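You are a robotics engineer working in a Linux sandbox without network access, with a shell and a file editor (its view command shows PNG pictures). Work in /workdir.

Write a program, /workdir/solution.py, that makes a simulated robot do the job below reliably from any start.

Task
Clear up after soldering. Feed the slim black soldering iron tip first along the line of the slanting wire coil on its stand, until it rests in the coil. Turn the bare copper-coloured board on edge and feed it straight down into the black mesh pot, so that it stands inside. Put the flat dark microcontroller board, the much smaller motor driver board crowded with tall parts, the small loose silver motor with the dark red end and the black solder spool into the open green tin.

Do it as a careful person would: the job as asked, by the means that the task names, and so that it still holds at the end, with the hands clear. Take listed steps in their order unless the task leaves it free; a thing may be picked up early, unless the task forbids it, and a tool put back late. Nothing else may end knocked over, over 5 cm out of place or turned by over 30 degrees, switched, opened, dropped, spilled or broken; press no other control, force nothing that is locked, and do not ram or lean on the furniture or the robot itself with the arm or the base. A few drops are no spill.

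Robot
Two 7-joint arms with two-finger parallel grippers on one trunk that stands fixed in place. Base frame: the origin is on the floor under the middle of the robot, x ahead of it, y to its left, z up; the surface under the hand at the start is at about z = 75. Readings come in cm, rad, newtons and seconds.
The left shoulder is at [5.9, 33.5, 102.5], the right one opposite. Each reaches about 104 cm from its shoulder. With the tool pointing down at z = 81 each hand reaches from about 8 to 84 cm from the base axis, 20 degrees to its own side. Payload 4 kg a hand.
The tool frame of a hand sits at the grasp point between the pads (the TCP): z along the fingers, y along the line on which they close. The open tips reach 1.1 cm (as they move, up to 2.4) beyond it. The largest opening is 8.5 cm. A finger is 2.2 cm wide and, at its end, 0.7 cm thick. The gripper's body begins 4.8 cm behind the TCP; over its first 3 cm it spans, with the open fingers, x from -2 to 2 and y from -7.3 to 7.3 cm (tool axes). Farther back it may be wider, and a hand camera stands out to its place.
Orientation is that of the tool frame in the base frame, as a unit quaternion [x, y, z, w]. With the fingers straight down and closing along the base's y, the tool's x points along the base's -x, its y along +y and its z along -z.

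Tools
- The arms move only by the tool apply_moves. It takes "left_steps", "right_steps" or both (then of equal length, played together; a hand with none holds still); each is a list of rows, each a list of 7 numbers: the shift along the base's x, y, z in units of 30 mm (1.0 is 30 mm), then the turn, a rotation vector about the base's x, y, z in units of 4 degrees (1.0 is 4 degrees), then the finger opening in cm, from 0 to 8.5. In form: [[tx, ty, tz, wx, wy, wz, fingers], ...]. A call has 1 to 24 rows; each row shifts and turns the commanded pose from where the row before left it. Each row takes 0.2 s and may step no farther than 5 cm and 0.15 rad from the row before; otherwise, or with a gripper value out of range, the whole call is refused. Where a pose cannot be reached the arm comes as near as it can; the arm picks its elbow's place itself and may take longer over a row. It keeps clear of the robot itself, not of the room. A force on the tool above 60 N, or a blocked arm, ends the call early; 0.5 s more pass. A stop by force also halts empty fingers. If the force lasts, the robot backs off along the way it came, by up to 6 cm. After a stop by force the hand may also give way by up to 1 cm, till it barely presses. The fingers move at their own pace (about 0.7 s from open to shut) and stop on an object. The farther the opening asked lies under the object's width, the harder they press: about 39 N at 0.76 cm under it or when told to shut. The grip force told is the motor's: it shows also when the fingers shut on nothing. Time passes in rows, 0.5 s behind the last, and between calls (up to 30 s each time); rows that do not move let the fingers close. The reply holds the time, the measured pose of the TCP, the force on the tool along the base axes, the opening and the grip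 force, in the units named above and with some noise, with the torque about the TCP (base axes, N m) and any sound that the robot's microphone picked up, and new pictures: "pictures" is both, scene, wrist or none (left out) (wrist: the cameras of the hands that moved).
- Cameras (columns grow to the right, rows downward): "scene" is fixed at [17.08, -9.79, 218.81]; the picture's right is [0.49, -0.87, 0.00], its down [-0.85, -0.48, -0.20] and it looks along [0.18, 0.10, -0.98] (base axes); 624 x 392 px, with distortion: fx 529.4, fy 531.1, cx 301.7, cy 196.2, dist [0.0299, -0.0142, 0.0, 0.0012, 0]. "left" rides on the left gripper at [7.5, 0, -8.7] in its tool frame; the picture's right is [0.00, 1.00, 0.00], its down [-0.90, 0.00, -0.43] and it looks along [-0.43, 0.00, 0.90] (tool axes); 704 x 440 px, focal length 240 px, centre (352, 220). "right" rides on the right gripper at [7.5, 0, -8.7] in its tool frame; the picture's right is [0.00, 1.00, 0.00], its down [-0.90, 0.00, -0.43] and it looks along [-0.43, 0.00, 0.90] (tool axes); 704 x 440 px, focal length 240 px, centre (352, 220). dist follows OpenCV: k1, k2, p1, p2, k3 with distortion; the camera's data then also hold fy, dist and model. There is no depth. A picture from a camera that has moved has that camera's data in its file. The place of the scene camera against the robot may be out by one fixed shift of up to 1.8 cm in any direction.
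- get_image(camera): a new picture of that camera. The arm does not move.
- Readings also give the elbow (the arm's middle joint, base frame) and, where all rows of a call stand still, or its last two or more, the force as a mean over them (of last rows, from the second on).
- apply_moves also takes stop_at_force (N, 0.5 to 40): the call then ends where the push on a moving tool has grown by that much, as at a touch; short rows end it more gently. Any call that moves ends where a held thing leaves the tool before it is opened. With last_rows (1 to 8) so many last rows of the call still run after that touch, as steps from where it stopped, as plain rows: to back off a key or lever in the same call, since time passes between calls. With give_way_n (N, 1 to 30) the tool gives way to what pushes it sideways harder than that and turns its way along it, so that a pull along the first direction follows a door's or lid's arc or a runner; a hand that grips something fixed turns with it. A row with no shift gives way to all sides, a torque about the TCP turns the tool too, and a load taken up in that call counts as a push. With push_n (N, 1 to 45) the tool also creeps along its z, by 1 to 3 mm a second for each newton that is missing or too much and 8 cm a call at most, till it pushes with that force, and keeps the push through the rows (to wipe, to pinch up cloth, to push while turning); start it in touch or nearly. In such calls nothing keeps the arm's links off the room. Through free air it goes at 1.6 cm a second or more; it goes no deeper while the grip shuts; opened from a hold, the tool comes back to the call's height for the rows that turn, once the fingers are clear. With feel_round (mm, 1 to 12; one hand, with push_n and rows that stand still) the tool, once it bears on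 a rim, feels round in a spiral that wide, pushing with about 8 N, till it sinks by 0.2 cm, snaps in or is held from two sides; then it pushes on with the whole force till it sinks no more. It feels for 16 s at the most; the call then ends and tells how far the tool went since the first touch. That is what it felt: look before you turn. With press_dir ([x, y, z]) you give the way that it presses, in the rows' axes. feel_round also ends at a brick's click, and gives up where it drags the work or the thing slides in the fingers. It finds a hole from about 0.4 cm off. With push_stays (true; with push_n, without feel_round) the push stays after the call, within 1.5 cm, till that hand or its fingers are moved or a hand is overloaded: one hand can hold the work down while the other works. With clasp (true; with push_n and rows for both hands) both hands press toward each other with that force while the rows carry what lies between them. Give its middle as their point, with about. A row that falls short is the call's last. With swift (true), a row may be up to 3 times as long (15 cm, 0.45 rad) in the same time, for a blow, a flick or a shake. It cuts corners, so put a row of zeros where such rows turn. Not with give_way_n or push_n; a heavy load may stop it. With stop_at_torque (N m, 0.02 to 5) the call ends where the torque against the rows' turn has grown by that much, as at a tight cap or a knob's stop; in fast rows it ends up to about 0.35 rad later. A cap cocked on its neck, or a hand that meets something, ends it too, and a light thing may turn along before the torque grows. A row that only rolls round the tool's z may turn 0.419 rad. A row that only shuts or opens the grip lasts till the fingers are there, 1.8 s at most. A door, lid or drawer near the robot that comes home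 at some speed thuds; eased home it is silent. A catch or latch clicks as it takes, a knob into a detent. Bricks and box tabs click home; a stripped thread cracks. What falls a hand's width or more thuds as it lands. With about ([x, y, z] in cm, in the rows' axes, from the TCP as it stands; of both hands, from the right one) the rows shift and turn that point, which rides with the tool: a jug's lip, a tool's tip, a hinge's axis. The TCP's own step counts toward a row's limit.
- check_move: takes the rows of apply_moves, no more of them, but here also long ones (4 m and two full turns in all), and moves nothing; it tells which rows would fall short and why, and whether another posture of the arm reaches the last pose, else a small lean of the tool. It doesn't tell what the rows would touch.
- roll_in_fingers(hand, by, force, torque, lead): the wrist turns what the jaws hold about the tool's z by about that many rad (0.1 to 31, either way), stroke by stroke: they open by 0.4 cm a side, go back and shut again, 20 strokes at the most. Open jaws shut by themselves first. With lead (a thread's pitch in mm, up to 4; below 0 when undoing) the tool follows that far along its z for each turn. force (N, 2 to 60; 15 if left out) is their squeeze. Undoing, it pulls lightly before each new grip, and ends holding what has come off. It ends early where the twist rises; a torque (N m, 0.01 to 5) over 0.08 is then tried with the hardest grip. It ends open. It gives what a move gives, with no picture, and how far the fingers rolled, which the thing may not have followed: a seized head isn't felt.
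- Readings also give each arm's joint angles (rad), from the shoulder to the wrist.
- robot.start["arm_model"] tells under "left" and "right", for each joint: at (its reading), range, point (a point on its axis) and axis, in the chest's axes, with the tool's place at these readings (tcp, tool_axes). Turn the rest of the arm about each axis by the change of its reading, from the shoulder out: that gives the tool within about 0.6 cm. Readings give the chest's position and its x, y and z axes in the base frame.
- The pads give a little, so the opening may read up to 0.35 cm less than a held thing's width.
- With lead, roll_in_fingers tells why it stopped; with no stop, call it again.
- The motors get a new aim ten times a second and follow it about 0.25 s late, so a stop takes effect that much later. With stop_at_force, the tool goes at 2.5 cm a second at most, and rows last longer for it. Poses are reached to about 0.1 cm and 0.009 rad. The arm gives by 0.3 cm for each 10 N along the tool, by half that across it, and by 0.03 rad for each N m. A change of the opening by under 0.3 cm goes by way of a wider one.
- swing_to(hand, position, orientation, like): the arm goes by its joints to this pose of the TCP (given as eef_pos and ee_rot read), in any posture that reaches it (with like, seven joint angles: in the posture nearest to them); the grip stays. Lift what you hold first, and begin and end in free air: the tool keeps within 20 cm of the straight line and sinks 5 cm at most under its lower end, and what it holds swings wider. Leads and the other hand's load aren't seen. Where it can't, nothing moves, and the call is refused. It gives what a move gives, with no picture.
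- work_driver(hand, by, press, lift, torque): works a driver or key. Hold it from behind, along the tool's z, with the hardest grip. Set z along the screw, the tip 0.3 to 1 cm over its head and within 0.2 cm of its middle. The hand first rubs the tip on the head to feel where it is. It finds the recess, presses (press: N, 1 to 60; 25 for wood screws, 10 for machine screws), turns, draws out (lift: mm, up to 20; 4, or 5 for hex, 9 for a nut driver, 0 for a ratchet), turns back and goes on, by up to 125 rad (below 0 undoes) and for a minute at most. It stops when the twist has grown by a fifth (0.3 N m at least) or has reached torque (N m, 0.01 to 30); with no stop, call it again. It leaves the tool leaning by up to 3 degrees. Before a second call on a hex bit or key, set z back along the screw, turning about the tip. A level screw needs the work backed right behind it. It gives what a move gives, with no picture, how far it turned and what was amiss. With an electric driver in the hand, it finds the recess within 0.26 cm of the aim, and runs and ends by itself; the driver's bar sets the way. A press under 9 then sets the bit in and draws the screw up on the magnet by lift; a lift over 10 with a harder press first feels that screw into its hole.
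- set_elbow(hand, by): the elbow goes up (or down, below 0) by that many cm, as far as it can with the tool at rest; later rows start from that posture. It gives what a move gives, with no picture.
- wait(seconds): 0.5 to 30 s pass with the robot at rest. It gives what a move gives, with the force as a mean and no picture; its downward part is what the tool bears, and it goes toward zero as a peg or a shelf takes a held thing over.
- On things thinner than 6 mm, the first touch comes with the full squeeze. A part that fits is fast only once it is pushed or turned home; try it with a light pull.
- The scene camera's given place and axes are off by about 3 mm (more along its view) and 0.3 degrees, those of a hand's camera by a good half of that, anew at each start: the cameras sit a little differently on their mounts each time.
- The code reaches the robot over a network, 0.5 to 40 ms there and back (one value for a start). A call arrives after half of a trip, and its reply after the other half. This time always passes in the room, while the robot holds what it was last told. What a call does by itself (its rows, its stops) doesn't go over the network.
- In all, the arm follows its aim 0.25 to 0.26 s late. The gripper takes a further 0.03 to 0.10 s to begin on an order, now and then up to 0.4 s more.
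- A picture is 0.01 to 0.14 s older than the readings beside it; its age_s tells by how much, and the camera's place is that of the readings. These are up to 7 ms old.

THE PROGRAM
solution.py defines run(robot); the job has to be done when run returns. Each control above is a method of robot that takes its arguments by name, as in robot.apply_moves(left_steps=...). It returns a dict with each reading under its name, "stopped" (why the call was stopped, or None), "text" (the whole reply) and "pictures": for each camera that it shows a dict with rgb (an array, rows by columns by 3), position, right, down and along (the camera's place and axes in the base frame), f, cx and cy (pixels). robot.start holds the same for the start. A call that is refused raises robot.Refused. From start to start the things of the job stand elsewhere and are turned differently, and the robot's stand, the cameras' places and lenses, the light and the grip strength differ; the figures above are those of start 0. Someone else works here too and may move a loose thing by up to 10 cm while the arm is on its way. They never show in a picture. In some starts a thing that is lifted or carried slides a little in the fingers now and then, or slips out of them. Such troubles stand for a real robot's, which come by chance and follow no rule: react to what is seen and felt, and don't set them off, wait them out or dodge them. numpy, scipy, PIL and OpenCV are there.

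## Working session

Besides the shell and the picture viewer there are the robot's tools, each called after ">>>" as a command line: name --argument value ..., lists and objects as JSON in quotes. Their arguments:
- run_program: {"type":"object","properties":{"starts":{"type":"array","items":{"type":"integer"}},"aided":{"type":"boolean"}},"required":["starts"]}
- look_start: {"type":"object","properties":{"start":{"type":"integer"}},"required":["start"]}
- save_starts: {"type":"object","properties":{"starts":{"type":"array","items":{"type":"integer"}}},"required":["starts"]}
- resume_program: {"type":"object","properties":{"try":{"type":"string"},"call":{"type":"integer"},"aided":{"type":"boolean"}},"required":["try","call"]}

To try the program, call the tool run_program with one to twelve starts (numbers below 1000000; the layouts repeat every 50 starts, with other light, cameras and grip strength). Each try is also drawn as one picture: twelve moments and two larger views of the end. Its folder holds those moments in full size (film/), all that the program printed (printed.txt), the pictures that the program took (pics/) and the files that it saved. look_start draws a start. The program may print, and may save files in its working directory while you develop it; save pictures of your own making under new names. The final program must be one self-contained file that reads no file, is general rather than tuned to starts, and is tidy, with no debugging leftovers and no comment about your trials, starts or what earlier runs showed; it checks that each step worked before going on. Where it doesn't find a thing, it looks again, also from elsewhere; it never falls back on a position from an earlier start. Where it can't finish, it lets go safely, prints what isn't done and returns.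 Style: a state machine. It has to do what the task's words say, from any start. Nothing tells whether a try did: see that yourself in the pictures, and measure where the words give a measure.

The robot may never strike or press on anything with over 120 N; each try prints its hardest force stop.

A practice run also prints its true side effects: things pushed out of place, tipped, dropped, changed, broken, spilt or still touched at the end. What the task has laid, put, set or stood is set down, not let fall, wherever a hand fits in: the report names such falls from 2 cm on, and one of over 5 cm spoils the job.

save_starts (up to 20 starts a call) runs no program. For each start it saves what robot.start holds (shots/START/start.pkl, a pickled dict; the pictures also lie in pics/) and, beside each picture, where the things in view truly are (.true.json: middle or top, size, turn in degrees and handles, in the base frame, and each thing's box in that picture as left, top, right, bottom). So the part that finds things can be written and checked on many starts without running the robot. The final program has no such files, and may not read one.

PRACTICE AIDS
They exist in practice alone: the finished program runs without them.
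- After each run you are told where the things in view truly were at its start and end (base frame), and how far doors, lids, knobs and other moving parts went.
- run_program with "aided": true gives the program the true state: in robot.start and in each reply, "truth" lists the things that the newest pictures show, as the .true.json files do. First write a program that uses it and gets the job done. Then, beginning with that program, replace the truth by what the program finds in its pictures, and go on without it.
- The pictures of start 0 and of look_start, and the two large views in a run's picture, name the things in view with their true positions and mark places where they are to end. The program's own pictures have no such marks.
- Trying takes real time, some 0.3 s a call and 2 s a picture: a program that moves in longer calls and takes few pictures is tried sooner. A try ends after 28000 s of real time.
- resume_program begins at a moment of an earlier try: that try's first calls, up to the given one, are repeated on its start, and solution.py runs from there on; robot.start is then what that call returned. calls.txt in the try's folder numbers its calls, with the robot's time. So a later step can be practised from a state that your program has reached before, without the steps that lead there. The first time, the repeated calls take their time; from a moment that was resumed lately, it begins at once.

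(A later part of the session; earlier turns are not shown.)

```bash
cd /workdir; cat src/a_head.py src/b_models.py src/b2_shapes.py
```

```text
"""Clears the bench after soldering.

The iron is fed into the coil of its stand, the copper board is stood in the mesh pot, and the
controller, the driver board, the motor and the spool are set into the tin. Everything is found
with the two hand cameras. Lengths are in cm, in the base frame; angles are in degrees unless
a name says otherwise.
"""
import itertools
from dataclasses import dataclass, field, replace

import cv2
import numpy as np
from scipy import ndimage
from scipy.optimize import least_squares, minimize
from scipy.spatial import cKDTree
from scipy.spatial.transform import Rotation

BENCH = 75.0                                    # height of the bench top
WORK_AREA = (28.0, -68.0, 92.0, 68.0)           # x0, y0, x1, y1 of all that the hands can reach
UP = np.array([0.0, 0.0, 1.0])


# ---------------------------------------------------------------- geometry

def unit(v):
    v = np.asarray(v, float)
    return v / np.linalg.norm(v)


def wrap(angle, period=360.0):
    return (angle + period / 2) % period - period / 2


def turn(axis, angle):
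    """Rotation matrix for a turn about an axis."""
    return Rotation.from_rotvec(unit(axis) * np.radians(angle)).as_matrix()


def heading(angle):
    return np.array([np.cos(np.radians(angle)), np.sin(np.radians(angle)), 0.0])


def bearing(v):
    return float(np.degrees(np.arctan2(v[1], v[0])))


def ramp(x, low, high):
    return np.clip((x - low) / (high - low), 0, 1)


@dataclass(frozen=True)
class Pose:
    p: np.ndarray
    R: np.ndarray = field(default_factory=lambda: np.eye(3))

    def __matmul__(self, other):
        return Pose(self.p + self.R @ other.p, self.R @ other.R)

    def inverse(self):
        return Pose(-self.R.T @ self.p, self.R.T)

    def apply(self, points):
        return np.asarray(points, float) @ self.R.T + self.p

    def local(self, points):
        return (np.asarray(points, float) - self.p) @ self.R

    def shifted(self, by):
        return Pose(self.p + by, self.R)

    def back(self, distance):
        """The pose drawn back along its own z."""
        return self.shifted(-distance * self.R[:, 2])

    def gap(self, other):
        """Distance and angle to another pose."""
        angle = Rotation.from_matrix(self.R.T @ other.R).magnitude()
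        return float(np.linalg.norm(self.p - other.p)), float(np.degrees(angle))

    @property
    def yaw(self):
        return bearing(self.R[:, 0])


def standing(x, y, yaw, z=BENCH):
    """Pose of a thing that rests on a level surface."""
    return Pose(np.array([x, y, z], float), turn(UP, yaw))


def pointing_down(azimuth, pitch=0.0, roll=0.0):
    """Tool axes with the camera side toward `azimuth`; a positive pitch tips the fingers that way."""
    x = heading(azimuth)
    level = np.column_stack([x, np.cross(-UP, x), -UP])
    return level @ turn([0, 1, 0], pitch) @ turn([1, 0, 0], roll)


# ---------------------------------------------------------------- what the things look like

@dataclass(frozen=True)
class Mark:
    """Points, at one height in a thing's own frame, where a cue is expected (or ruled out)."""
    cue: str
    z: float
    points: np.ndarray
    weight: float = 1.0
    normals: np.ndarray = None                  # directions across an edge, in rad
    absent: bool = False


def segment(a, b, spacing=0.12):
    count = max(2, int(np.linalg.norm(np.subtract(b, a)) / spacing))
    return np.linspace(a, b, count)


def edges(z, lines, weight=1.0, absent=False):
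    parts = [segment(a, b) for a, b in lines]
    normals = [np.full(len(p), np.arctan2(*(p[-1] - p[0])[::-1]) + np.pi / 2) for p in parts]
    return Mark('edge', z, np.vstack(parts), weight, np.concatenate(normals), absent)


def outline(x, y, corner=0.0):
    """The sides of a rectangle with these half sizes."""
    a, b = x - corner, y - corner
    return [((-a, y), (a, y)), ((-a, -y), (a, -y)), ((x, -b), (x, b)), ((-x, -b), (-x, b))]


def circle(radius, spacing=0.12):
    angles = np.linspace(0, 2 * np.pi, max(6, int(2 * np.pi * radius / spacing)), endpoint=False)
    return radius * np.column_stack([np.cos(angles), np.sin(angles)])


def rings(z, radii, weight=1.0):
    points = np.vstack([circle(r) for r in radii])
    return Mark('edge', z, points, weight, np.arctan2(points[:, 1], points[:, 0]))


def patch(cue, z, boxes, weight=1.0, absent=False):
    """A cue that fills boxes given as (x0, x1, y0, y1)."""
    points = []
    for x0, x1, y0, y1 in boxes:
        spacing = max(0.12, np.sqrt((x1 - x0) * (y1 - y0) / 600))
        xs, ys = (np.linspace(a, b, max(1, round((b - a) / spacing)) + 1) for a, b in ((x0, x1), (y0, y1)))
        points += itertools.product(xs, ys)
    return Mark(cue, z, np.array(points), weight, absent=absent)


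def stroke(cue, z, lines, weight=1.0, absent=False):
    return Mark(cue, z, np.vstack([segment(a, b) for a, b in lines]), weight, absent=absent)


def border(cue, z, x, y, weight=1.0, absent=False):
    return stroke(cue, z, outline(x, y), weight, absent)


def hoop(cue, z, radii, weight=1.0, absent=False):
    return Mark(cue, z, np.vstack([circle(r) for r in radii]), weight, absent=absent)


@dataclass(frozen=True, eq=False)
class Model:
    """A thing in one of its resting positions; its frame is under its middle, on the surface."""
    name: str
    size: tuple
    marks: tuple
    period: float                               # turn after which it looks the same; 0 if round
    sure: float                                 # score from which a match counts
    round: bool = False

    @property
    def radius(self):
        return max(np.linalg.norm(m.points, axis=1).max() for m in self.marks)


COIL_SLANT = 55.0
COIL_AXIS = np.array([np.cos(np.radians(COIL_SLANT)), 0.0, np.sin(np.radians(COIL_SLANT))])
COIL_SEAT = np.array([-1.89, 0.0, 1.2])         # where the tip comes to rest, in the stand's frame
COIL_LENGTH = 5.7


def coil_slice(z, half):
    x = COIL_SEAT[0] + (z - COIL_SEAT[2]) / np.tan(np.radians(COIL_SLANT))
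    return patch('brass', z, [(x - half, x + half, -half, half)], 0.6)


MODELS = [
    Model('tin', (17.0, 13.0, 5.0), (
        edges(5.0, outline(8.4, 6.4, 0.8)),
        patch('green', 3.5, [(-8, 8, -6, 6)]),
        border('green', 5.0, 8.0, 6.0),
        border('green', 5.0, 9.1, 7.1, absent=True)), 180, 0.5),
    Model('board', (5.0, 6.6, 0.16), (
        edges(0.16, outline(2.5, 3.3)),
        patch('copper', 0.16, [(-2.3, 2.3, -3.1, 3.1)]),
        border('copper', 0.16, 2.3, 3.1),
        border('copper', 0.16, 2.9, 3.7, 2, absent=True)), 180, 0.5),
    Model('pot', (8.0, 8.0, 9.8), (
        rings(9.8, (3.72, 4.0), 3),
        rings(0.3, (3.75, 3.95)),
        hoop('coloured', 9.8, (3.86,), 2, absent=True)), 0, 0.3, round=True),
    Model('stand', (6.0, 3.0, 6.4), (
        edges(0.3, outline(3.0, 1.5)),
        coil_slice(2.05, 0.4), coil_slice(3.5, 0.5), coil_slice(5.0, 0.6),
        border('brass', 3.5, 3.4, 2.2, 2, absent=True)), 360, 0.3),
    Model('iron', (12.5, 1.3, 1.3), (
        edges(0.65, [((-5.8, 0.62), (3.3, 0.62))], 0.7),
        edges(0.65, [((-5.8, -0.62), (3.3, -0.62))], 0.7),
        edges(0.65, [((3.7, y), (6.0, y / 3)) for y in (-0.24, 0.24)]),
        edges(0.65, [((3.5, -0.55), (3.5, 0.55))], 0.4),
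        stroke('white', 0.65, [((3.7, 0), (6.0, 0))], 0.7),
        stroke('dark', 0.65, [((-1.0, y), (3.3, y)) for y in (-0.42, 0.42)], 0.7),
        edges(0.65, [((4.0, y), (6.0, y)) for y in (-0.7, 0.7)], absent=True),
        edges(0.65, [((6.6, y), (7.6, y)) for y in (-0.2, 0.2)], absent=True),
        edges(0.65, [((-7.6, y), (-6.7, y)) for y in (-0.6, -0.2, 0.2, 0.6)], absent=True),
        edges(0.65, [((-6.0, y), (6.0, y)) for y in (-1.4, 1.4)], absent=True),
        stroke('white', 0.65, [((6.6, 0), (7.6, 0))], absent=True),
        stroke('coloured', 0.65, [((-6.0, 0), (6.0, 0))], 2, absent=True)), 360, 0.3),
    Model('controller', (5.6, 6.9, 1.4), (
        edges(0.3, outline(2.8, 3.45)),
        patch('blue', 0.3, [(-2.5, 2.5, -3.3, 2.9)]),
        border('blue', 0.3, 3.3, 3.95, 2, absent=True),
        patch('brass', 1.05, [(-2.7, -2.55, -1.1, 3.1)], 0.4),
        patch('brass', 1.05, [(2.55, 2.7, -1.1, 3.1)], 0.4),
        patch('white', 0.65, [(-1.25, -0.45, -1.55, -1.25), (-0.2, 1.0, -2.15, -1.85),
                             (-1.5, -1.0, -3.3, -2.8)], 0.4)), 360, 0.3),
    Model('driver', (4.4, 2.4, 2.7), (
        patch('busy', 1.5, [(-2.0, 2.0, -1.0, 1.0)], 1.5),
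        stroke('brass', 2.05, [((-1.7, -0.25), (0.2, 0.8))]),
        stroke('brass', 1.5, [((-2.2, 0.65), (-1.0, -0.15)), ((0.5, 0.55), (1.1, 0.1)), ((1.3, -1.0), (1.7, -1.1))], 0.7),
        stroke('white', 2.05, [((-0.3, -0.7), (0.9, -0.35)), ((0.9, -0.3), (2.0, -0.2))]),
        patch('red', 1.05, [(-1.1, -0.4, 0.4, 0.9)], 0.5),
        edges(2.05, [((-1.7, -0.25), (0.0, 0.7)), ((-0.3, -0.7), (2.0, -0.1))], 0.5),
        border('busy', 1.5, 2.9, 1.9, 2, absent=True),
        stroke('white', 2.05, [((-1.7, -0.25), (0.0, 0.7))], absent=True),
        stroke('brass', 2.05, [((0.0, -0.6), (2.0, -0.2))], absent=True)), 360, 0.3),
    Model('motor', (2.4, 2.8, 2.4), (
        edges(1.5, [((-1.22, -1.3), (-1.22, 1.3)), ((1.22, -1.3), (1.22, 1.3))]),
        patch('white', 2.05, [(-1.1, 1.1, -0.9, 1.25)]),
        patch('red', 2.05, [(-1.1, 1.1, -1.45, -1.1)], 0.7),
        patch('white', 1.5, [(-0.1, 0.1, 1.6, 2.2)], 0.3),
        patch('white', 1.5, [(-1.9, -1.6, -1.5, 1.5), (1.6, 1.9, -1.5, 1.5), (-1.2, 1.2, -2.0, -1.5)],
              2, absent=True)), 360, 0.3),
    Model('spool', (4.4, 4.4, 3.4), (
        rings(2.05, (2.17,)),
        rings(2.05, (1.62,)),
        hoop('brass', 2.05, (0.12, 0.3), 0.7),
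        hoop('dark', 2.05, (1.2, 1.9), 1.5),
        hoop('brass', 2.05, (1.2, 1.9), 2, absent=True)), 0, 0.3, round=True),
]


# ---------------------------------------------------------------- shapes and grasps

CAMERA = Pose(np.array([7.5, 0.0, -8.7]), turn([0, 1, 0], -25.5) @ turn(UP, 90))     # in its tool frame
TIN_FLOOR = POT_FLOOR = BENCH + 0.4
IRON_TIP = np.array([6.2, 0.0, 0.6])            # in the iron's frame


def tip_reach(opening):
    """How far the finger tips stand out beyond the TCP."""
    return np.sqrt(5.75 ** 2 - (opening / 2 - 0.55) ** 2) - 3.3


def gripper_boxes(opening):
    """Boxes (x0, y0, z0, x1, y1, z1) round the hand, in the tool frame and mirrored in y."""
    pad, tip = opening / 2, tip_reach(opening)
    levels = np.linspace(tip - 4.4, -6.5, 5)
    widths = np.linspace(pad + 2.8, 6.3 + 0.12 * opening, 5)
    return np.array([
        (-1.1, pad, tip - 0.7, 1.1, pad + 0.7, tip),
        (-1.1, pad, tip - 3.0, 1.1, pad + 1.3, tip - 0.7),
        (-1.1, pad, tip - 3.7, 1.1, pad + 2.0, tip - 3.0),
        (-1.8, pad, tip - 4.4, 1.8, pad + 2.7, tip - 3.7),
        *((-2.0, pad * (1 - k / 4), levels[k], 2.0, widths[k], levels[k - 1]) for k in range(1, 5)),
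        (-2.0, 0.0, -9.0, 2.0, widths[-1], -6.5),
        (-3.8, 0.0, -14.0, 3.8, 3.8, -7.8),
        (3.8, 0.0, -11.4, 9.8, 1.9, -8.2),
        (-5.6, 0.0, -11.6, -3.8, 1.8, -8.2),
        (3.5, 0.0, -16.5, 8.0, 4.5, -14.0),
        (-4.7, 0.0, -37.0, 4.7, 4.7, -14.0)])


def corners(box):
    return np.array(list(itertools.product(*np.reshape(box, (2, 3)).T)))


def bounds(model):
    x, y, z = model.size
    return np.array([-x / 2, -y / 2, 0, x / 2, y / 2, z])


def box_distance(points, boxes):
    """Distance of each point from the nearest of the boxes."""
    outside = np.maximum(np.maximum(boxes[:, :3] - points[:, None], points[:, None] - boxes[:, 3:]), 0)
    return np.sqrt((outside ** 2).sum(axis=2).min(axis=1))


def surface(model):
    """Points on a thing's walls and top, in its own frame."""
    x, y, z = np.array(model.size) * (0.5, 0.5, 1)
    if model.name == 'stand':
        across = np.array([np.cross([0, 1, 0], COIL_AXIS), [0, 1, 0]])
        coil = [COIL_SEAT + s * COIL_AXIS + circle(0.85, 0.6) @ across for s in np.linspace(-0.5, COIL_LENGTH, 10)]
        plate = np.vstack([segment((*a, 0.3), (*b, 0.3), 0.5) for a, b in outline(x, y)])
        return np.vstack([plate, *coil])
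    loops = []
    scales = {'tin': (1, 0.965), 'pot': (1,)}.get(model.name, (1, 0.6, 0.2))
    for scale in scales:
        loop = circle(x, 0.5) if model.round else np.vstack([segment(a, b, 0.45) for a, b in outline(x, y)])
        heights = np.arange(z, 0, -0.9) if scale > 0.9 else [z]
        loops += [np.column_stack([loop * scale, np.full(len(loop), h)]) for h in heights]
    return np.vstack(loops)


@dataclass(frozen=True)
class Grasp:
    tool: Pose                                  # in the thing's frame
    width: float
    opening: float
    cost: float


def grasps(azimuths, width, point, lowest, pitches, rolls=(0,), spare=(1.8, 0.9), cost=0.0):
    """Grasps round a point of a thing that leave the fingers `lowest` above the surface."""
    for azimuth, pitch, roll, extra in itertools.product(azimuths, pitches, rolls, spare):
        R = pointing_down(azimuth, pitch, roll)
        depth = (point[2] - lowest - 1.1 * abs(R[2, 0]) - (width / 2 + extra / 2 + 0.3) * abs(R[2, 1])) / -R[2, 2]
        tool = Pose(np.array(point) + R[:, 2] * (depth - tip_reach(width)), R)
        lean = abs(pitch - pitches[0]) + 1.5 * abs(roll)
        yield Grasp(tool, width, min(width + extra, 8.5), cost + lean / 25 + 0.6 * (spare[0] - extra))


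def edge_grasps(azimuths, width, cost=0.0):
    """Grasps of the thin board: the hand leans, so that a corner of each pad bites its edge."""
    for azimuth, pitch in itertools.product(azimuths, (-20, 20)):
        R = pointing_down(azimuth, pitch)
        corner = np.array([-1.1 * np.sign(pitch), 0, tip_reach(width + 0.7)])
        yield Grasp(Pose(-R @ corner, R), width, width + 0.7, cost)


LEANS = (0, 12, -12, 24, -24, 34, -34)
GRASPS = {
    'iron': [*grasps((0,), 1.2, (-1.0, 0, 0.6), 0.08, (10, 0, 18), spare=(1.6, 0.8))],
    'board': [*edge_grasps((90, 270), 5.0), *edge_grasps((0, 180), 6.6, cost=1.5)],
    'controller': [*grasps((90, 270), 5.6, (0, 0.3, 0.7), 0.12, LEANS),
                   *grasps((0, 180), 6.9, (0, 0, 0.7), 0.12, LEANS, spare=(1.4, 0.9), cost=2.0)],
    'driver': [*grasps((0, 180), 2.4, (0, 0, 1.3), 0.25, LEANS, (0, 10, -10)),
               *grasps((90, 270), 4.4, (0, 0, 1.3), 0.25, LEANS, cost=2.0)],
    'motor': [*grasps((90, 270), 2.4, (0, 0, 1.2), 0.2, LEANS, (0, 10, -10, 20, -20))],
    'spool': [*grasps(range(0, 360, 15), 4.4, (0, 0, 1.2), 0.3, LEANS)]}


@dataclass(frozen=True)
class Load:
    """A thing in a hand."""
    model: Model
    pose: Pose                                  # in the tool frame
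    width: float


class Obstacles:
    """Points that the hand has to keep away from, each with a margin of its own."""

    def __init__(self, things, clutter):
        points = [match.pose.apply(SURFACES[match.model]) for match in things]
        self.points = np.vstack([*points, clutter])
        self.margins = np.zeros(len(self.points))
        self.margins[len(self.points) - len(clutter):] = np.where(clutter[:, 2] > BENCH + 12, 2.5, 0.0)

    def room(self, tool, opening, load=None):
        """Free room round the hand and what it holds, up to 4 cm."""
        q = tool.local(self.points)
        near = (abs(q[:, 0] - 1) < 15) & (abs(q[:, 1]) < 13) & (abs(q[:, 2] + 14) < 28)
        q, margins = q[near], self.margins[near]
        distance = box_distance(np.column_stack([q[:, 0], abs(q[:, 1]), q[:, 2]]), gripper_boxes(opening))
        if load:
            distance = np.minimum(distance, solid_distance(load.model, load.pose.local(q)))
        return float(np.min(distance - margins, initial=4.0))


def solid_distance(model, points):
    """Distance from a thing of points given in its frame."""
    if model.round:
        points = np.column_stack([np.hypot(*points[:, :2].T), np.zeros(len(points)), points[:, 2]])
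    return box_distance(points, bounds(model)[None])


def lowest_point(tool, opening, load=None):
    boxes = gripper_boxes(opening)
    up = tool.R[2] * (1, -np.sign(tool.R[2, 1]), 1)
    low = tool.p[2] + np.minimum(boxes[:, :3] * up, boxes[:, 3:] * up).sum(axis=1).min()
    return min(low, (tool @ load.pose).apply(corners(bounds(load.model)))[:, 2].min()) if load else low


SURFACES = {model: surface(model) for model in MODELS}
```

```bash
kill -- -$(cat /tmp/bash_jobs.1000/60481fccbcad/pid); cd /workdir; cat src/c_vision.py src/d_arm.py
```

```text
# ---------------------------------------------------------------- pictures

LAST_ROW = 336                                  # below this row a picture shows little but the gripper


class View:
    """A hand camera's picture, in log colours relative to the bench, with the camera's pose."""

    def __init__(self, picture, mount, bench_colour, opening, load=None):
        u, _, v = np.linalg.svd(np.column_stack([picture[k] for k in ('right', 'down', 'along')]))
        self.nominal = Pose(np.array(picture['position'], float), u @ v)
        self.tool = self.nominal @ CAMERA.inverse()
        self.K = np.array([[picture['f'], 0, picture['cx'] - 0.5], [0, picture['f'], picture['cy'] - 0.5], [0, 0, 1]])
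        self.rgb = picture['rgb']
        self.correct(mount, bench_colour)
        self.past_fingers = np.zeros(self.rgb.shape[:2], np.float32)
        self.past_fingers[2:LAST_ROW, 2:-2] = 1
        for box, side in itertools.product(gripper_boxes(opening)[:6], (1, -1)):
            self.hide(self.past_fingers, self.tool.apply(corners(box) * (1, side, 1)), 5)
        self.free = self.past_fingers.copy()    # pixels that neither the hand nor its load hides
        if load:
            self.hide(self.free, (self.tool @ load.pose).apply(corners(bounds(load.model))), 10)

    def correct(self, mount, bench_colour):
        self.pose = self.nominal @ mount
        self.image = np.log((self.rgb / bench_colour + 0.15) / 1.15).astype(np.float32)

    def hide(self, mask, points, margin):
        hull = cv2.convexHull(np.clip(self.project(points), -3000, 3000).astype(np.int32))
        cv2.fillConvexPoly(mask, hull, 0)
        cv2.polylines(mask, [hull], True, 0, 2 * margin)

    def project(self, points):
        q = self.pose.local(points) @ self.K.T
        return q[..., :2] / np.maximum(q[..., 2:], 1e-3)

    def rays(self, pixels, pose=None):
        return np.column_stack([pixels, np.ones(len(pixels))]) @ np.linalg.inv(self.K).T @ (pose or self.pose).R.T

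    def hit(self, pixels, z, pose=None):
        """Where the rays through these pixels meet a level plane."""
        pose = pose or self.pose
        rays = self.rays(pixels, pose)
        return pose.p + rays * ((z - pose.p[2]) / rays[:, 2:])

    def homography(self, z):
        """Maps (x, y, 1) on a level plane to pixels."""
        return self.K @ self.pose.R.T @ np.column_stack([[1, 0, 0], [0, 1, 0], z * UP - self.pose.p])

    def footprint(self, z):
        """Bounds of what the camera sees steeply enough of a level plane."""
        rays = self.rays(np.mgrid[0:705:16, 0:LAST_ROW + 1:12].reshape(2, -1).T)
        rays = rays[rays[:, 2] < -0.55 * np.linalg.norm(rays, axis=1)]
        spots = self.pose.p[:2] + rays[:, :2] * (z - self.pose.p[2]) / rays[:, 2:]
        return (*(spots.min(axis=0) - 2), *(spots.max(axis=0) + 2)) if len(spots) else (0, 0, 0, 0)

    def flatten(self, z, grid):
        """The picture laid on a level plane, and how far each cell of it is to be trusted."""
        to_pixels = self.homography(z) @ grid.matrix
        flags = cv2.WARP_INVERSE_MAP | cv2.INTER_LINEAR
        image = cv2.warpPerspective(self.image, to_pixels, grid.shape[::-1], flags=flags, borderMode=cv2.BORDER_REPLICATE)
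        free = cv2.warpPerspective(self.free, to_pixels, grid.shape[::-1], flags=flags)
        dx, dy, dz = grid.xs[None, :] - self.pose.p[0], grid.ys[:, None] - self.pose.p[1], z - self.pose.p[2]
        ahead = dx * self.pose.R[0, 2] + dy * self.pose.R[1, 2] + dz * self.pose.R[2, 2] > 0
        steep = -dz / np.sqrt(dx ** 2 + dy ** 2 + dz ** 2)
        return image, (free * ahead * ramp(steep, 0.62, 0.95)).astype(np.float32)


class Grid:
    """Cells on a level plane; columns run along x, rows along y."""

    def __init__(self, x0, y0, x1, y1, per_cm):
        self.origin, self.per_cm = np.array([x0, y0], float), per_cm
        self.xs = x0 + np.arange(round((x1 - x0) * per_cm)) / per_cm
        self.ys = y0 + np.arange(round((y1 - y0) * per_cm)) / per_cm
        self.shape = len(self.ys), len(self.xs)
        self.matrix = np.array([[1 / per_cm, 0, x0], [0, 1 / per_cm, y0], [0, 0, 1]])

    def crop(self, bounds):
        """The part of the grid within these bounds, and its cells."""
        (i0, i1), (j0, j1) = np.searchsorted(self.xs, bounds[::2]), np.searchsorted(self.ys, bounds[1::2])
        corners = self.origin + np.array([[i0, j0], [i1, j1]]) / self.per_cm
        return Grid(*corners.ravel(), self.per_cm), np.s_[j0:j1, i0:i1]

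    def sample(self, image, points):
        cells = ((np.asarray(points)[:, :2] - self.origin) * self.per_cm).T[::-1]
        return ndimage.map_coordinates(image, cells, order=1, mode='nearest')


def bench_colour(views):
    """The usual colour of the bench in pictures that look down on it."""
    pixels = np.mgrid[8:700:8, 8:230:8].reshape(2, -1).T
    samples = []
    for view in views:
        x, y = view.hit(pixels, BENCH).T[:2]
        u, v = pixels[(x > 48) & (x < 72) & (abs(y) < 45)].T
        samples.append(view.rgb[v, u])
    return np.maximum(np.median(np.vstack(samples), axis=0), 5)


CUES = ('edge', 'edge45', 'busy', 'green', 'copper', 'blue', 'red', 'brass', 'white', 'dark', 'coloured')


def cue_maps(image, trust, per_cm):
    """How much each cell of a flattened picture looks like each of the things' materials."""
    def top_hat(x, width):
        side = int(width * per_cm) | 1
        return cv2.morphologyEx(x, cv2.MORPH_TOPHAT, np.ones((side, side), np.uint8))

    light = cv2.transform(image, np.full((1, 3), 1 / 3))
    soft = cv2.GaussianBlur(image, (0, 0), 0.06 * per_cm)
    a, b = soft[..., 0] - soft[..., 1], soft[..., 2] - soft[..., 1]
    smooth = cv2.GaussianBlur(light, (0, 0), 0.05 * per_cm + 0.2)
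    gx, gy = (cv2.Scharr(smooth, cv2.CV_32F, *d) for d in ((1, 0), (0, 1)))
    energy = gx * gx + gy * gy
    quiet = max(np.median(energy[trust > 0][::3]), 1e-6)
    edge = energy + 8 * quiet
    chroma = cv2.magnitude(a, b)
    return {
        'edge': (gx * gx - gy * gy) / edge,
        'edge45': 2 * gx * gy / edge,
        'busy': ramp(np.sqrt(energy) * per_cm / 32, 0.4, 1.6),
        'green': ramp(-a, 0.06, 0.14) * ramp(-b, 0.12, 0.25),
        'copper': ramp(a, 0.08, 0.18) * ramp(-b, 0.2, 0.32) * ramp(light, 0.45, 0.8),
        'blue': ramp(b - a, 0.06, 0.18) * ramp(b, -0.1, -0.02),
        'red': ramp(a, 0.08, 0.3) * ramp(a + b, 0.0, 0.15),
        'brass': ramp(top_hat(a - b, 2.4), 0.12, 0.45) * ramp(a - b, 0.1, 0.35),
        'white': ramp(top_hat(light, 3.4), 0.3, 0.8) * ramp(light, 0.2, 0.6) * ramp(chroma, 0.3, 0.18),
        'dark': ramp(light, 0.75, 0.3),
        'coloured': ramp(chroma, 0.15, 0.3)}


@dataclass(frozen=True)
class Match:
    model: Model
    pose: Pose
    score: float
    seen: float = 1.0                           # the share of the thing that was in view

    @property
    def sure(self):
        return self.score >= self.model.sure


def combine(marks, values):
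    """Weighted geometric mean over the expected marks, lowered by those that should be absent."""
    norm = sum(m.weight for m in marks if not m.absent)
    logs = [m.weight * np.log(np.clip(1 - v if m.absent else v + 0.02, 0.02, 1)) for m, v in zip(marks, values)]
    return np.exp(sum(logs) / norm)


def climb(score, start, step):
    """The nearest peak of a function of a few variables."""
    simplex = np.vstack([start, start + step * np.eye(len(start))])
    best = minimize(lambda v: -score(v), start, method='Nelder-Mead',
                    options=dict(initial_simplex=simplex, xatol=0.004, fatol=1e-4))
    return best.x, -best.fun


class Evidence:
    """Cues from several views, fused on level planes, and the search for things in them."""

    def __init__(self, views, area, per_cm):
        self.views, self.grid, self.planes = views, Grid(*area, per_cm), {}

    def plane(self, z):
        z = round(z, 2)
        if z not in self.planes:
            total = np.full(self.grid.shape, 0.03, np.float32)
            sums = {cue: np.zeros_like(total) for cue in CUES}
            for view in self.views:
                part, cells = self.grid.crop(view.footprint(z))
                if min(part.shape) < 8:
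                    continue
                image, trust = view.flatten(z, part)
                if not trust.any():
                    continue
                total[cells] += trust
                for cue, value in cue_maps(image, trust, self.grid.per_cm).items():
                    sums[cue][cells] += value * trust
            self.planes[z] = {cue: value / total for cue, value in sums.items()} | {'seen': 1 - 0.03 / total}
        return self.planes[z]

    @staticmethod
    def terms(mark, yaw):
        """A mark turned by yaw: its points and, for each cue map, the points' weights."""
        c, s = heading(yaw)[:2]
        points = mark.points @ [[c, s], [-s, c]]
        share = np.full(len(points), 1 / len(points))
        if mark.normals is None:
            return points, {mark.cue: share}
        double = 2 * (mark.normals + np.radians(yaw))
        return points, {'edge': share * np.cos(double), 'edge45': share * np.sin(double)}

    def values(self, model, x, y, yaw, floor):
        """For each mark: its cue's mean where it is in view, and how much of it is."""
        values, shares = [], []
        for mark in model.marks:
            points, weights = self.terms(mark, yaw)
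            plane, points = self.plane(floor + mark.z), points + (x, y)
            shares.append(self.grid.sample(plane['seen'], points).mean())
            values.append(sum(self.grid.sample(plane[c], points) @ w for c, w in weights.items()) / max(shares[-1], 0.2))
        return values, shares

    def polish(self, model, x, y, yaw, floor):
        lever = np.radians(model.radius)
        start = np.array([x, y, yaw * lever])

        def score(v):
            values = self.values(model, v[0], v[1], v[2] / lever, floor)[0]
            return combine(model.marks, values) * (1 - 0.01 * np.sum((v - start) ** 2))

        (x, y, turned), top = climb(score, start, 0.15)
        seen = np.mean(self.values(model, x, y, turned / lever, floor)[1])
        return Match(model, standing(x, y, turned / lever, floor), float(top), float(seen))

    def search(self, model, floor=BENCH, count=1, allowed=None):
        """The best matches of a model, the best first."""
        skip = max(1, round(self.grid.per_cm / 4))
        per_cm = self.grid.per_cm / skip
        xs, ys = np.meshgrid(self.grid.xs[::skip], self.grid.ys[::skip])
        pad = int(model.radius * per_cm) + 2
        coarse = {(cue, mark.z): np.pad(cv2.GaussianBlur(image, (0, 0), 0.4 * skip)[::skip, ::skip], pad)
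                  for mark in model.marks for cue, image in self.plane(floor + mark.z).items() if cue.startswith(mark.cue)}
        steps = max(1, int(np.radians(model.period) * model.radius / 0.6))
        best = best_yaw = 0
        for yaw in np.arange(steps) * model.period / steps:
            values = []
            for mark in model.marks:
                points, weights = self.terms(mark, yaw)
                chosen = np.unique(np.linspace(0, len(points) - 1, 31 if steps > 1 else 97).astype(int))
                cells = np.round(points[chosen] * per_cm).astype(int) + pad
                value = np.zeros(xs.shape, np.float32)
                for cue, weight in weights.items():
                    for (i, j), w in zip(cells, weight[chosen] * len(points) / len(chosen)):
                        cv2.scaleAdd(coarse[cue, mark.z][j:j + xs.shape[0], i:i + xs.shape[1]], w, value, value)
                values.append(value)
            score = combine(model.marks, values)
            best_yaw, best = np.where(score > best, yaw, best_yaw), np.maximum(score, best)
        if allowed is not None:
            best = best * allowed(xs, ys)
        matches = []
        for _ in range(count + 1):
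            peak = np.unravel_index(best.argmax(), best.shape)
            if best[peak] > 0:
                matches.append(self.polish(model, xs[peak], ys[peak], best_yaw[peak], floor))
            best = best * (np.hypot(xs - xs[peak], ys - ys[peak]) > max(2.5, 0.7 * model.radius))
        return sorted(matches, key=lambda m: -m.score * min(1, m.seen / 0.8))[:count]


class Sight:
    """Cues in one picture, for a thing that doesn't lie level."""

    def __init__(self, view, point):
        self.view = view
        per_cm = view.K[0, 0] / view.pose.local(point)[2]
        self.cues = cue_maps(view.image, view.past_fingers, per_cm) | {'seen': view.past_fingers}

    def values(self, marks, pose):
        values = []
        for mark in marks:
            points = np.column_stack([mark.points, np.full(len(mark.points), mark.z)])
            pixels = self.view.project(pose.apply(points))

            def at(cue):
                return ndimage.map_coordinates(self.cues[cue], pixels.T[::-1], order=1)

            value = at(mark.cue)
            if mark.normals is not None:
                along = np.column_stack([-np.sin(mark.normals), np.cos(mark.normals), 0 * mark.normals])
                du, dv = (self.view.project(pose.apply(points + 0.05 * along)) - pixels).T
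                double = 2 * np.arctan2(du, -dv)
                value = value * np.cos(double) + at('edge45') * np.sin(double)
            seen = at('seen')
            values.append(value @ seen / max(seen.sum(), 0.2 * len(seen)))
        return values

    def score(self, marks, pose):
        return float(combine(marks, self.values(marks, pose)))

    def in_grip(self, tool, load, marks):
        """Where a held thing sits now; it can only slide on the pads and turn between them."""
        pivot = np.array([0, 0, tip_reach(load.width) - 0.5])

        def slid(v):
            R = turn([0, 1, 0], np.degrees(v[2] / 4))
            return Pose(pivot - R @ pivot + (v[0], 0, v[1]), R) @ load.pose

        def score(v):
            return self.score(marks, tool @ slid(v))

        tries = sorted(itertools.product(np.linspace(-1.2, 1.2, 9), repeat=3), key=lambda v: -score(v))
        best, top = max((climb(score, np.array(v), 0.12) for v in [(0, 0, 0), *tries[:4]]), key=lambda r: r[1])
        return replace(load, pose=slid(best)), top


def stereo_points(views, top=104.0):
    """Points on whatever rises from the bench, where neighbouring views agree on its height."""
    shrink = np.array([[0.5, 0, -0.25], [0, 0.5, -0.25], [0, 0, 1]])
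    small = [cv2.resize(v.image.mean(axis=2)[:236], None, fx=0.5, fy=0.5, interpolation=cv2.INTER_AREA) for v in views]
    size = small[0].shape[::-1]

    def local(x):
        return cv2.blur(x, (5, 5))

    points = []
    for view, image in zip(views, small):
        near = np.argsort([np.linalg.norm(v.pose.p - view.pose.p) for v in views])[1:6]
        eye = view.pose.p[2]
        heights = eye - 1 / np.linspace(1 / (eye - BENCH + 3), 1 / (eye - top), 150)
        mean = local(image)
        spread = np.sqrt(np.maximum(local(image * image) - mean * mean, 0))
        volume = []
        for z in heights:
            likeness = []
            for k in near:
                to_other = shrink @ views[k].homography(z) @ np.linalg.inv(shrink @ view.homography(z))
                other = cv2.warpPerspective(small[k], to_other, size, flags=cv2.WARP_INVERSE_MAP | cv2.INTER_LINEAR, borderValue=9)
                other_mean = local(other)
                power = spread * spread + local(other * other) - other_mean * other_mean
                match = 2 * (local(image * other) - mean * other_mean) / (power + 0.002)
                likeness.append(match - np.minimum(abs(mean - other_mean) * 1.5, 2))
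            first = second = np.full(image.shape, -1, np.float32)
            for x in likeness:
                first, second = np.maximum(first, x), np.maximum(second, np.minimum(first, x))
            volume.append((first + second) / 2)
        volume = np.array(volume)
        level = volume.argmax(axis=0)
        rival = np.where(abs(np.arange(len(heights))[:, None, None] - level) > 4, volume, -1).max(axis=0)
        best = volume.max(axis=0)
        rows, cols = np.nonzero((spread > 0.05) & (best > 0.7) & (best - rival > 0.12) & (heights[level] > BENCH + 1.7))
        points.append(view.hit(np.column_stack([cols, rows]) * 2 + 0.5, heights[level[rows, cols]][:, None]))
    trees = [cKDTree(p) for p in points]
    cloud = np.vstack(points)
    witnesses = sum(np.isfinite(tree.query(cloud, distance_upper_bound=0.7)[0]) for tree in trees)
    return np.unique(np.round(cloud[witnesses >= 2] / 0.7), axis=0) * 0.7


def calibrate(views, centre):
    """How a camera sits on its mount, from the bench's grain seen by it from several sides."""
    per_cm, half, slack = 14, 20, 11
    grid = Grid(centre[0] - 22, centre[1] - 22, centre[0] + 22, centre[1] + 22, per_cm)
    flats = []
    for view in views:
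        image, trust = view.flatten(BENCH, grid)
        light = image.mean(axis=2)
        inside = cv2.erode((trust > 0.3).astype(np.uint8), np.ones((2 * (half + slack) + 1,) * 2, np.uint8), borderValue=0)
        flats.append((cv2.GaussianBlur(light, (0, 0), 1.4) - cv2.GaussianBlur(light, (0, 0), 7), inside))
    pairs = []
    for i, j in itertools.combinations(range(len(views)), 2):
        found = []
        for row, col in np.argwhere((flats[i][1] & flats[j][1])[::half, ::half]) * half:
            wide = half + slack
            piece = flats[i][0][row - half:row + half + 1, col - half:col + half + 1]
            fit = cv2.matchTemplate(flats[j][0][row - wide:row + wide + 1, col - wide:col + wide + 1], piece, cv2.TM_CCOEFF_NORMED)
            _, top, _, (u, v) = cv2.minMaxLoc(fit)
            if piece.std() < 0.06 and top > 0.7 and 0 < min(u, v) and max(u, v) < 2 * slack:
                du, dv = ((a - b) / (2 * (a + b - 2 * top)) for a, b in (fit[v, [u - 1, u + 1]], fit[[v - 1, v + 1], u]))
                here = np.array([grid.xs[col], grid.ys[row], BENCH])
                there = here + np.array([u + du - slack, v + dv - slack, 0]) / per_cm
                found.append((views[i].project(here), views[j].project(there)))
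        if found:
            pairs.append((views[i], views[j], np.array(found)))

    def mount(d):
        return Pose(d[:3], Rotation.from_rotvec(d[3:]).as_matrix())

    def misfit(d):
        gaps = [a.hit(px[:, 0], BENCH, a.nominal @ mount(d)) - b.hit(px[:, 1], BENCH, b.nominal @ mount(d)) for a, b, px in pairs]
        return np.concatenate([g[:, :2].ravel() for g in gaps] + [d[:3] * 0.2, d[3:] * 10])

    fit = least_squares(misfit, np.zeros(6), loss='soft_l1', f_scale=0.03)
    return mount(fit.x), sum(len(px) for _, _, px in pairs)


# ---------------------------------------------------------------- the hands

class Trouble(Exception):
    """A step went wrong and has to be taken up again."""


class Dropped(Trouble):
    def __init__(self, match):
        super().__init__(f'the {match.model.name} left the fingers')
        self.match = match


def swing_and_azimuth(R):
    """Splits tool axes into the lean from straight down and the turn about the vertical."""
    axis = np.cross(-UP, R[:, 2])
    size = np.linalg.norm(axis)
    swing = axis / size * np.arctan2(size, -R[2, 2]) if size > 1e-9 else np.zeros(3)
    return swing, bearing(Rotation.from_rotvec(-swing).apply(R[:, 0]))


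class Hand:
    """One arm with its gripper and camera."""

    def __init__(self, robot, side, readings):
        self.robot, self.side, self.readings = robot, side, readings
        self.sign = 1 if side == 'left' else -1
        self.shoulder = np.array([5.9, 33.5 * self.sign, 102.5])
        self.home = Pose(np.array([40.0, 42.0 * self.sign, 106.0]), pointing_down(0))
        self.aim = 8.5                          # the opening last asked for
        self.load = None
        self.mount = Pose(np.zeros(3))
        self.bench_colour = np.full(3, 40.0)

    @property
    def pose(self):
        return Pose(np.array(self.readings[f'{self.side}_eef_pos'], float),
                    Rotation.from_quat(self.readings[f'{self.side}_ee_rot']).as_matrix())

    @property
    def width(self):
        return float(np.clip(self.readings[f'{self.side}_grip_width'], 0, 8.5))

    def outward(self, pose):
        """From the shoulder to the wrist."""
        return pose.back(31).p - self.shoulder

    def azimuth(self, pose):
        """The camera side's azimuth, counted so that it never passes the wrist's stop."""
        arm = bearing(self.outward(pose))
        return arm + wrap(swing_and_azimuth(pose.R)[1] - arm)

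    def strain(self, pose):
        """How near a pose lies to the arm's limits; infinite beyond them."""
        arm = self.outward(pose)
        span = np.linalg.norm(arm)
        twist = abs(self.azimuth(pose) - bearing(arm))
        if not 25 < span < 71.5 or twist > 150:
            return np.inf
        dip = np.degrees(np.arccos((span ** 2 + 31.4 ** 2 - 42.1 ** 2) / (2 * span * 31.4)))
        forearm = turn(np.cross(UP, arm), dip) @ arm / span
        bend = np.degrees(np.arccos(np.clip(forearm @ pose.R[:, 2], -1, 1)))
        if bend > 110:
            return np.inf
        return float(ramp(span, 65, 71.5) + ramp(twist, 90, 150) + ramp(bend, 95, 110) + ramp(bend, 20, 0))

    def between(self, a, b, step, angle, eased=False):
        """Poses from a to b, no farther apart than this step and angle."""
        swings = [swing_and_azimuth(pose.R)[0] for pose in (a, b)]
        first, last = self.azimuth(a), self.azimuth(b)
        total = np.degrees(np.linalg.norm(swings[1] - swings[0])) + abs(last - first)
        count = max(np.linalg.norm(b.p - a.p) / step, total / angle, 1e-3)
        shares = np.linspace(0, 1, int(np.ceil(count * (1.5 if eased else 1))) + 1)[1:]
        if eased:
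            shares = shares ** 2 * (3 - 2 * shares)
        return [Pose(a.p + (b.p - a.p) * t, Rotation.from_rotvec(swings[0] * (1 - t) + swings[1] * t).as_matrix()
                     @ pointing_down(first + (last - first) * t)) for t in shares]

    def rows(self, poses):
        chain = [self.pose, *poses]
        return [[*map(float, (b.p - a.p) / 3), *map(float, np.degrees(Rotation.from_matrix(b.R @ a.R.T).as_rotvec()) / 4),
                 float(self.aim)] for a, b in zip(chain, chain[1:])]

    def can_follow(self, waypoints):
        """Asks the robot whether the arm gets through these poses."""
        chain = [self.pose, *waypoints]
        poses = [p for a, b in zip(chain, chain[1:]) for p in self.between(a, b, 40, 50)]
        try:
            reply = self.robot.check_move(**{f'{self.side}_steps': self.rows(poses[:24])})
        except self.robot.Refused:
            return False
        return not reply.get(f'{self.side} hand would fall short')

    def play(self, rows, guard=None):
        """Plays rows; tells whether the guard force ended them."""
        for first in range(0, len(rows), 24):
            options = {'stop_at_force': guard} if guard else {}
            reply = self.robot.apply_moves(**{f'{self.side}_steps': rows[first:first + 24]}, **options)
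            self.readings.update(reply)
            stopped = reply['stopped'] or ''
            if self.load and ('held thing left' in stopped or self.width < max(self.load.width - 0.55, 0.06)):
                load, self.load = self.load, None
                raise Dropped(Match(load.model, self.pose @ load.pose, 0.0))
            if stopped and guard:
                return True
            if stopped:
                raise Trouble(f'the {self.side} arm was stopped')
        return False

    def move(self, *waypoints):
        """Goes through free air."""
        chain = [self.pose, *waypoints]
        step, angle = (3.0, 7.0) if self.load else (4.5, 8.0)
        self.play(self.rows([p for a, b in zip(chain, chain[1:]) for p in self.between(a, b, step, angle, eased=True)]))
        distance, angle = self.pose.gap(chain[-1])
        if distance > 1.2 or angle > 5:
            raise Trouble(f'the {self.side} arm fell short')

    def settle(self, goal, tolerance=0.08):
        """Takes out the small error that a move leaves."""
        for _ in range(3):
            distance, angle = self.pose.gap(goal)
            if distance > tolerance or angle > 5 * tolerance:
                self.play(self.rows([*self.between(self.pose, goal, 1.0, 3.0), goal]))

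    def creep(self, goal, step, guard):
        """Goes slowly and stops at a touch; tells whether it did."""
        return self.play(self.rows([*self.between(self.pose, goal, step, 2.0), goal]), guard)

    def fingers(self, opening):
        self.aim = float(np.clip(opening, 0, 8.5))
        self.play(self.rows([self.pose] * 3))

    def let_go(self, spare):
        self.load = None
        self.fingers(self.width + spare)

    def look(self):
        picture = self.robot.get_image(camera=self.side)['pictures'][self.side]
        return View(picture, self.mount, self.bench_colour, self.width, self.load)
```

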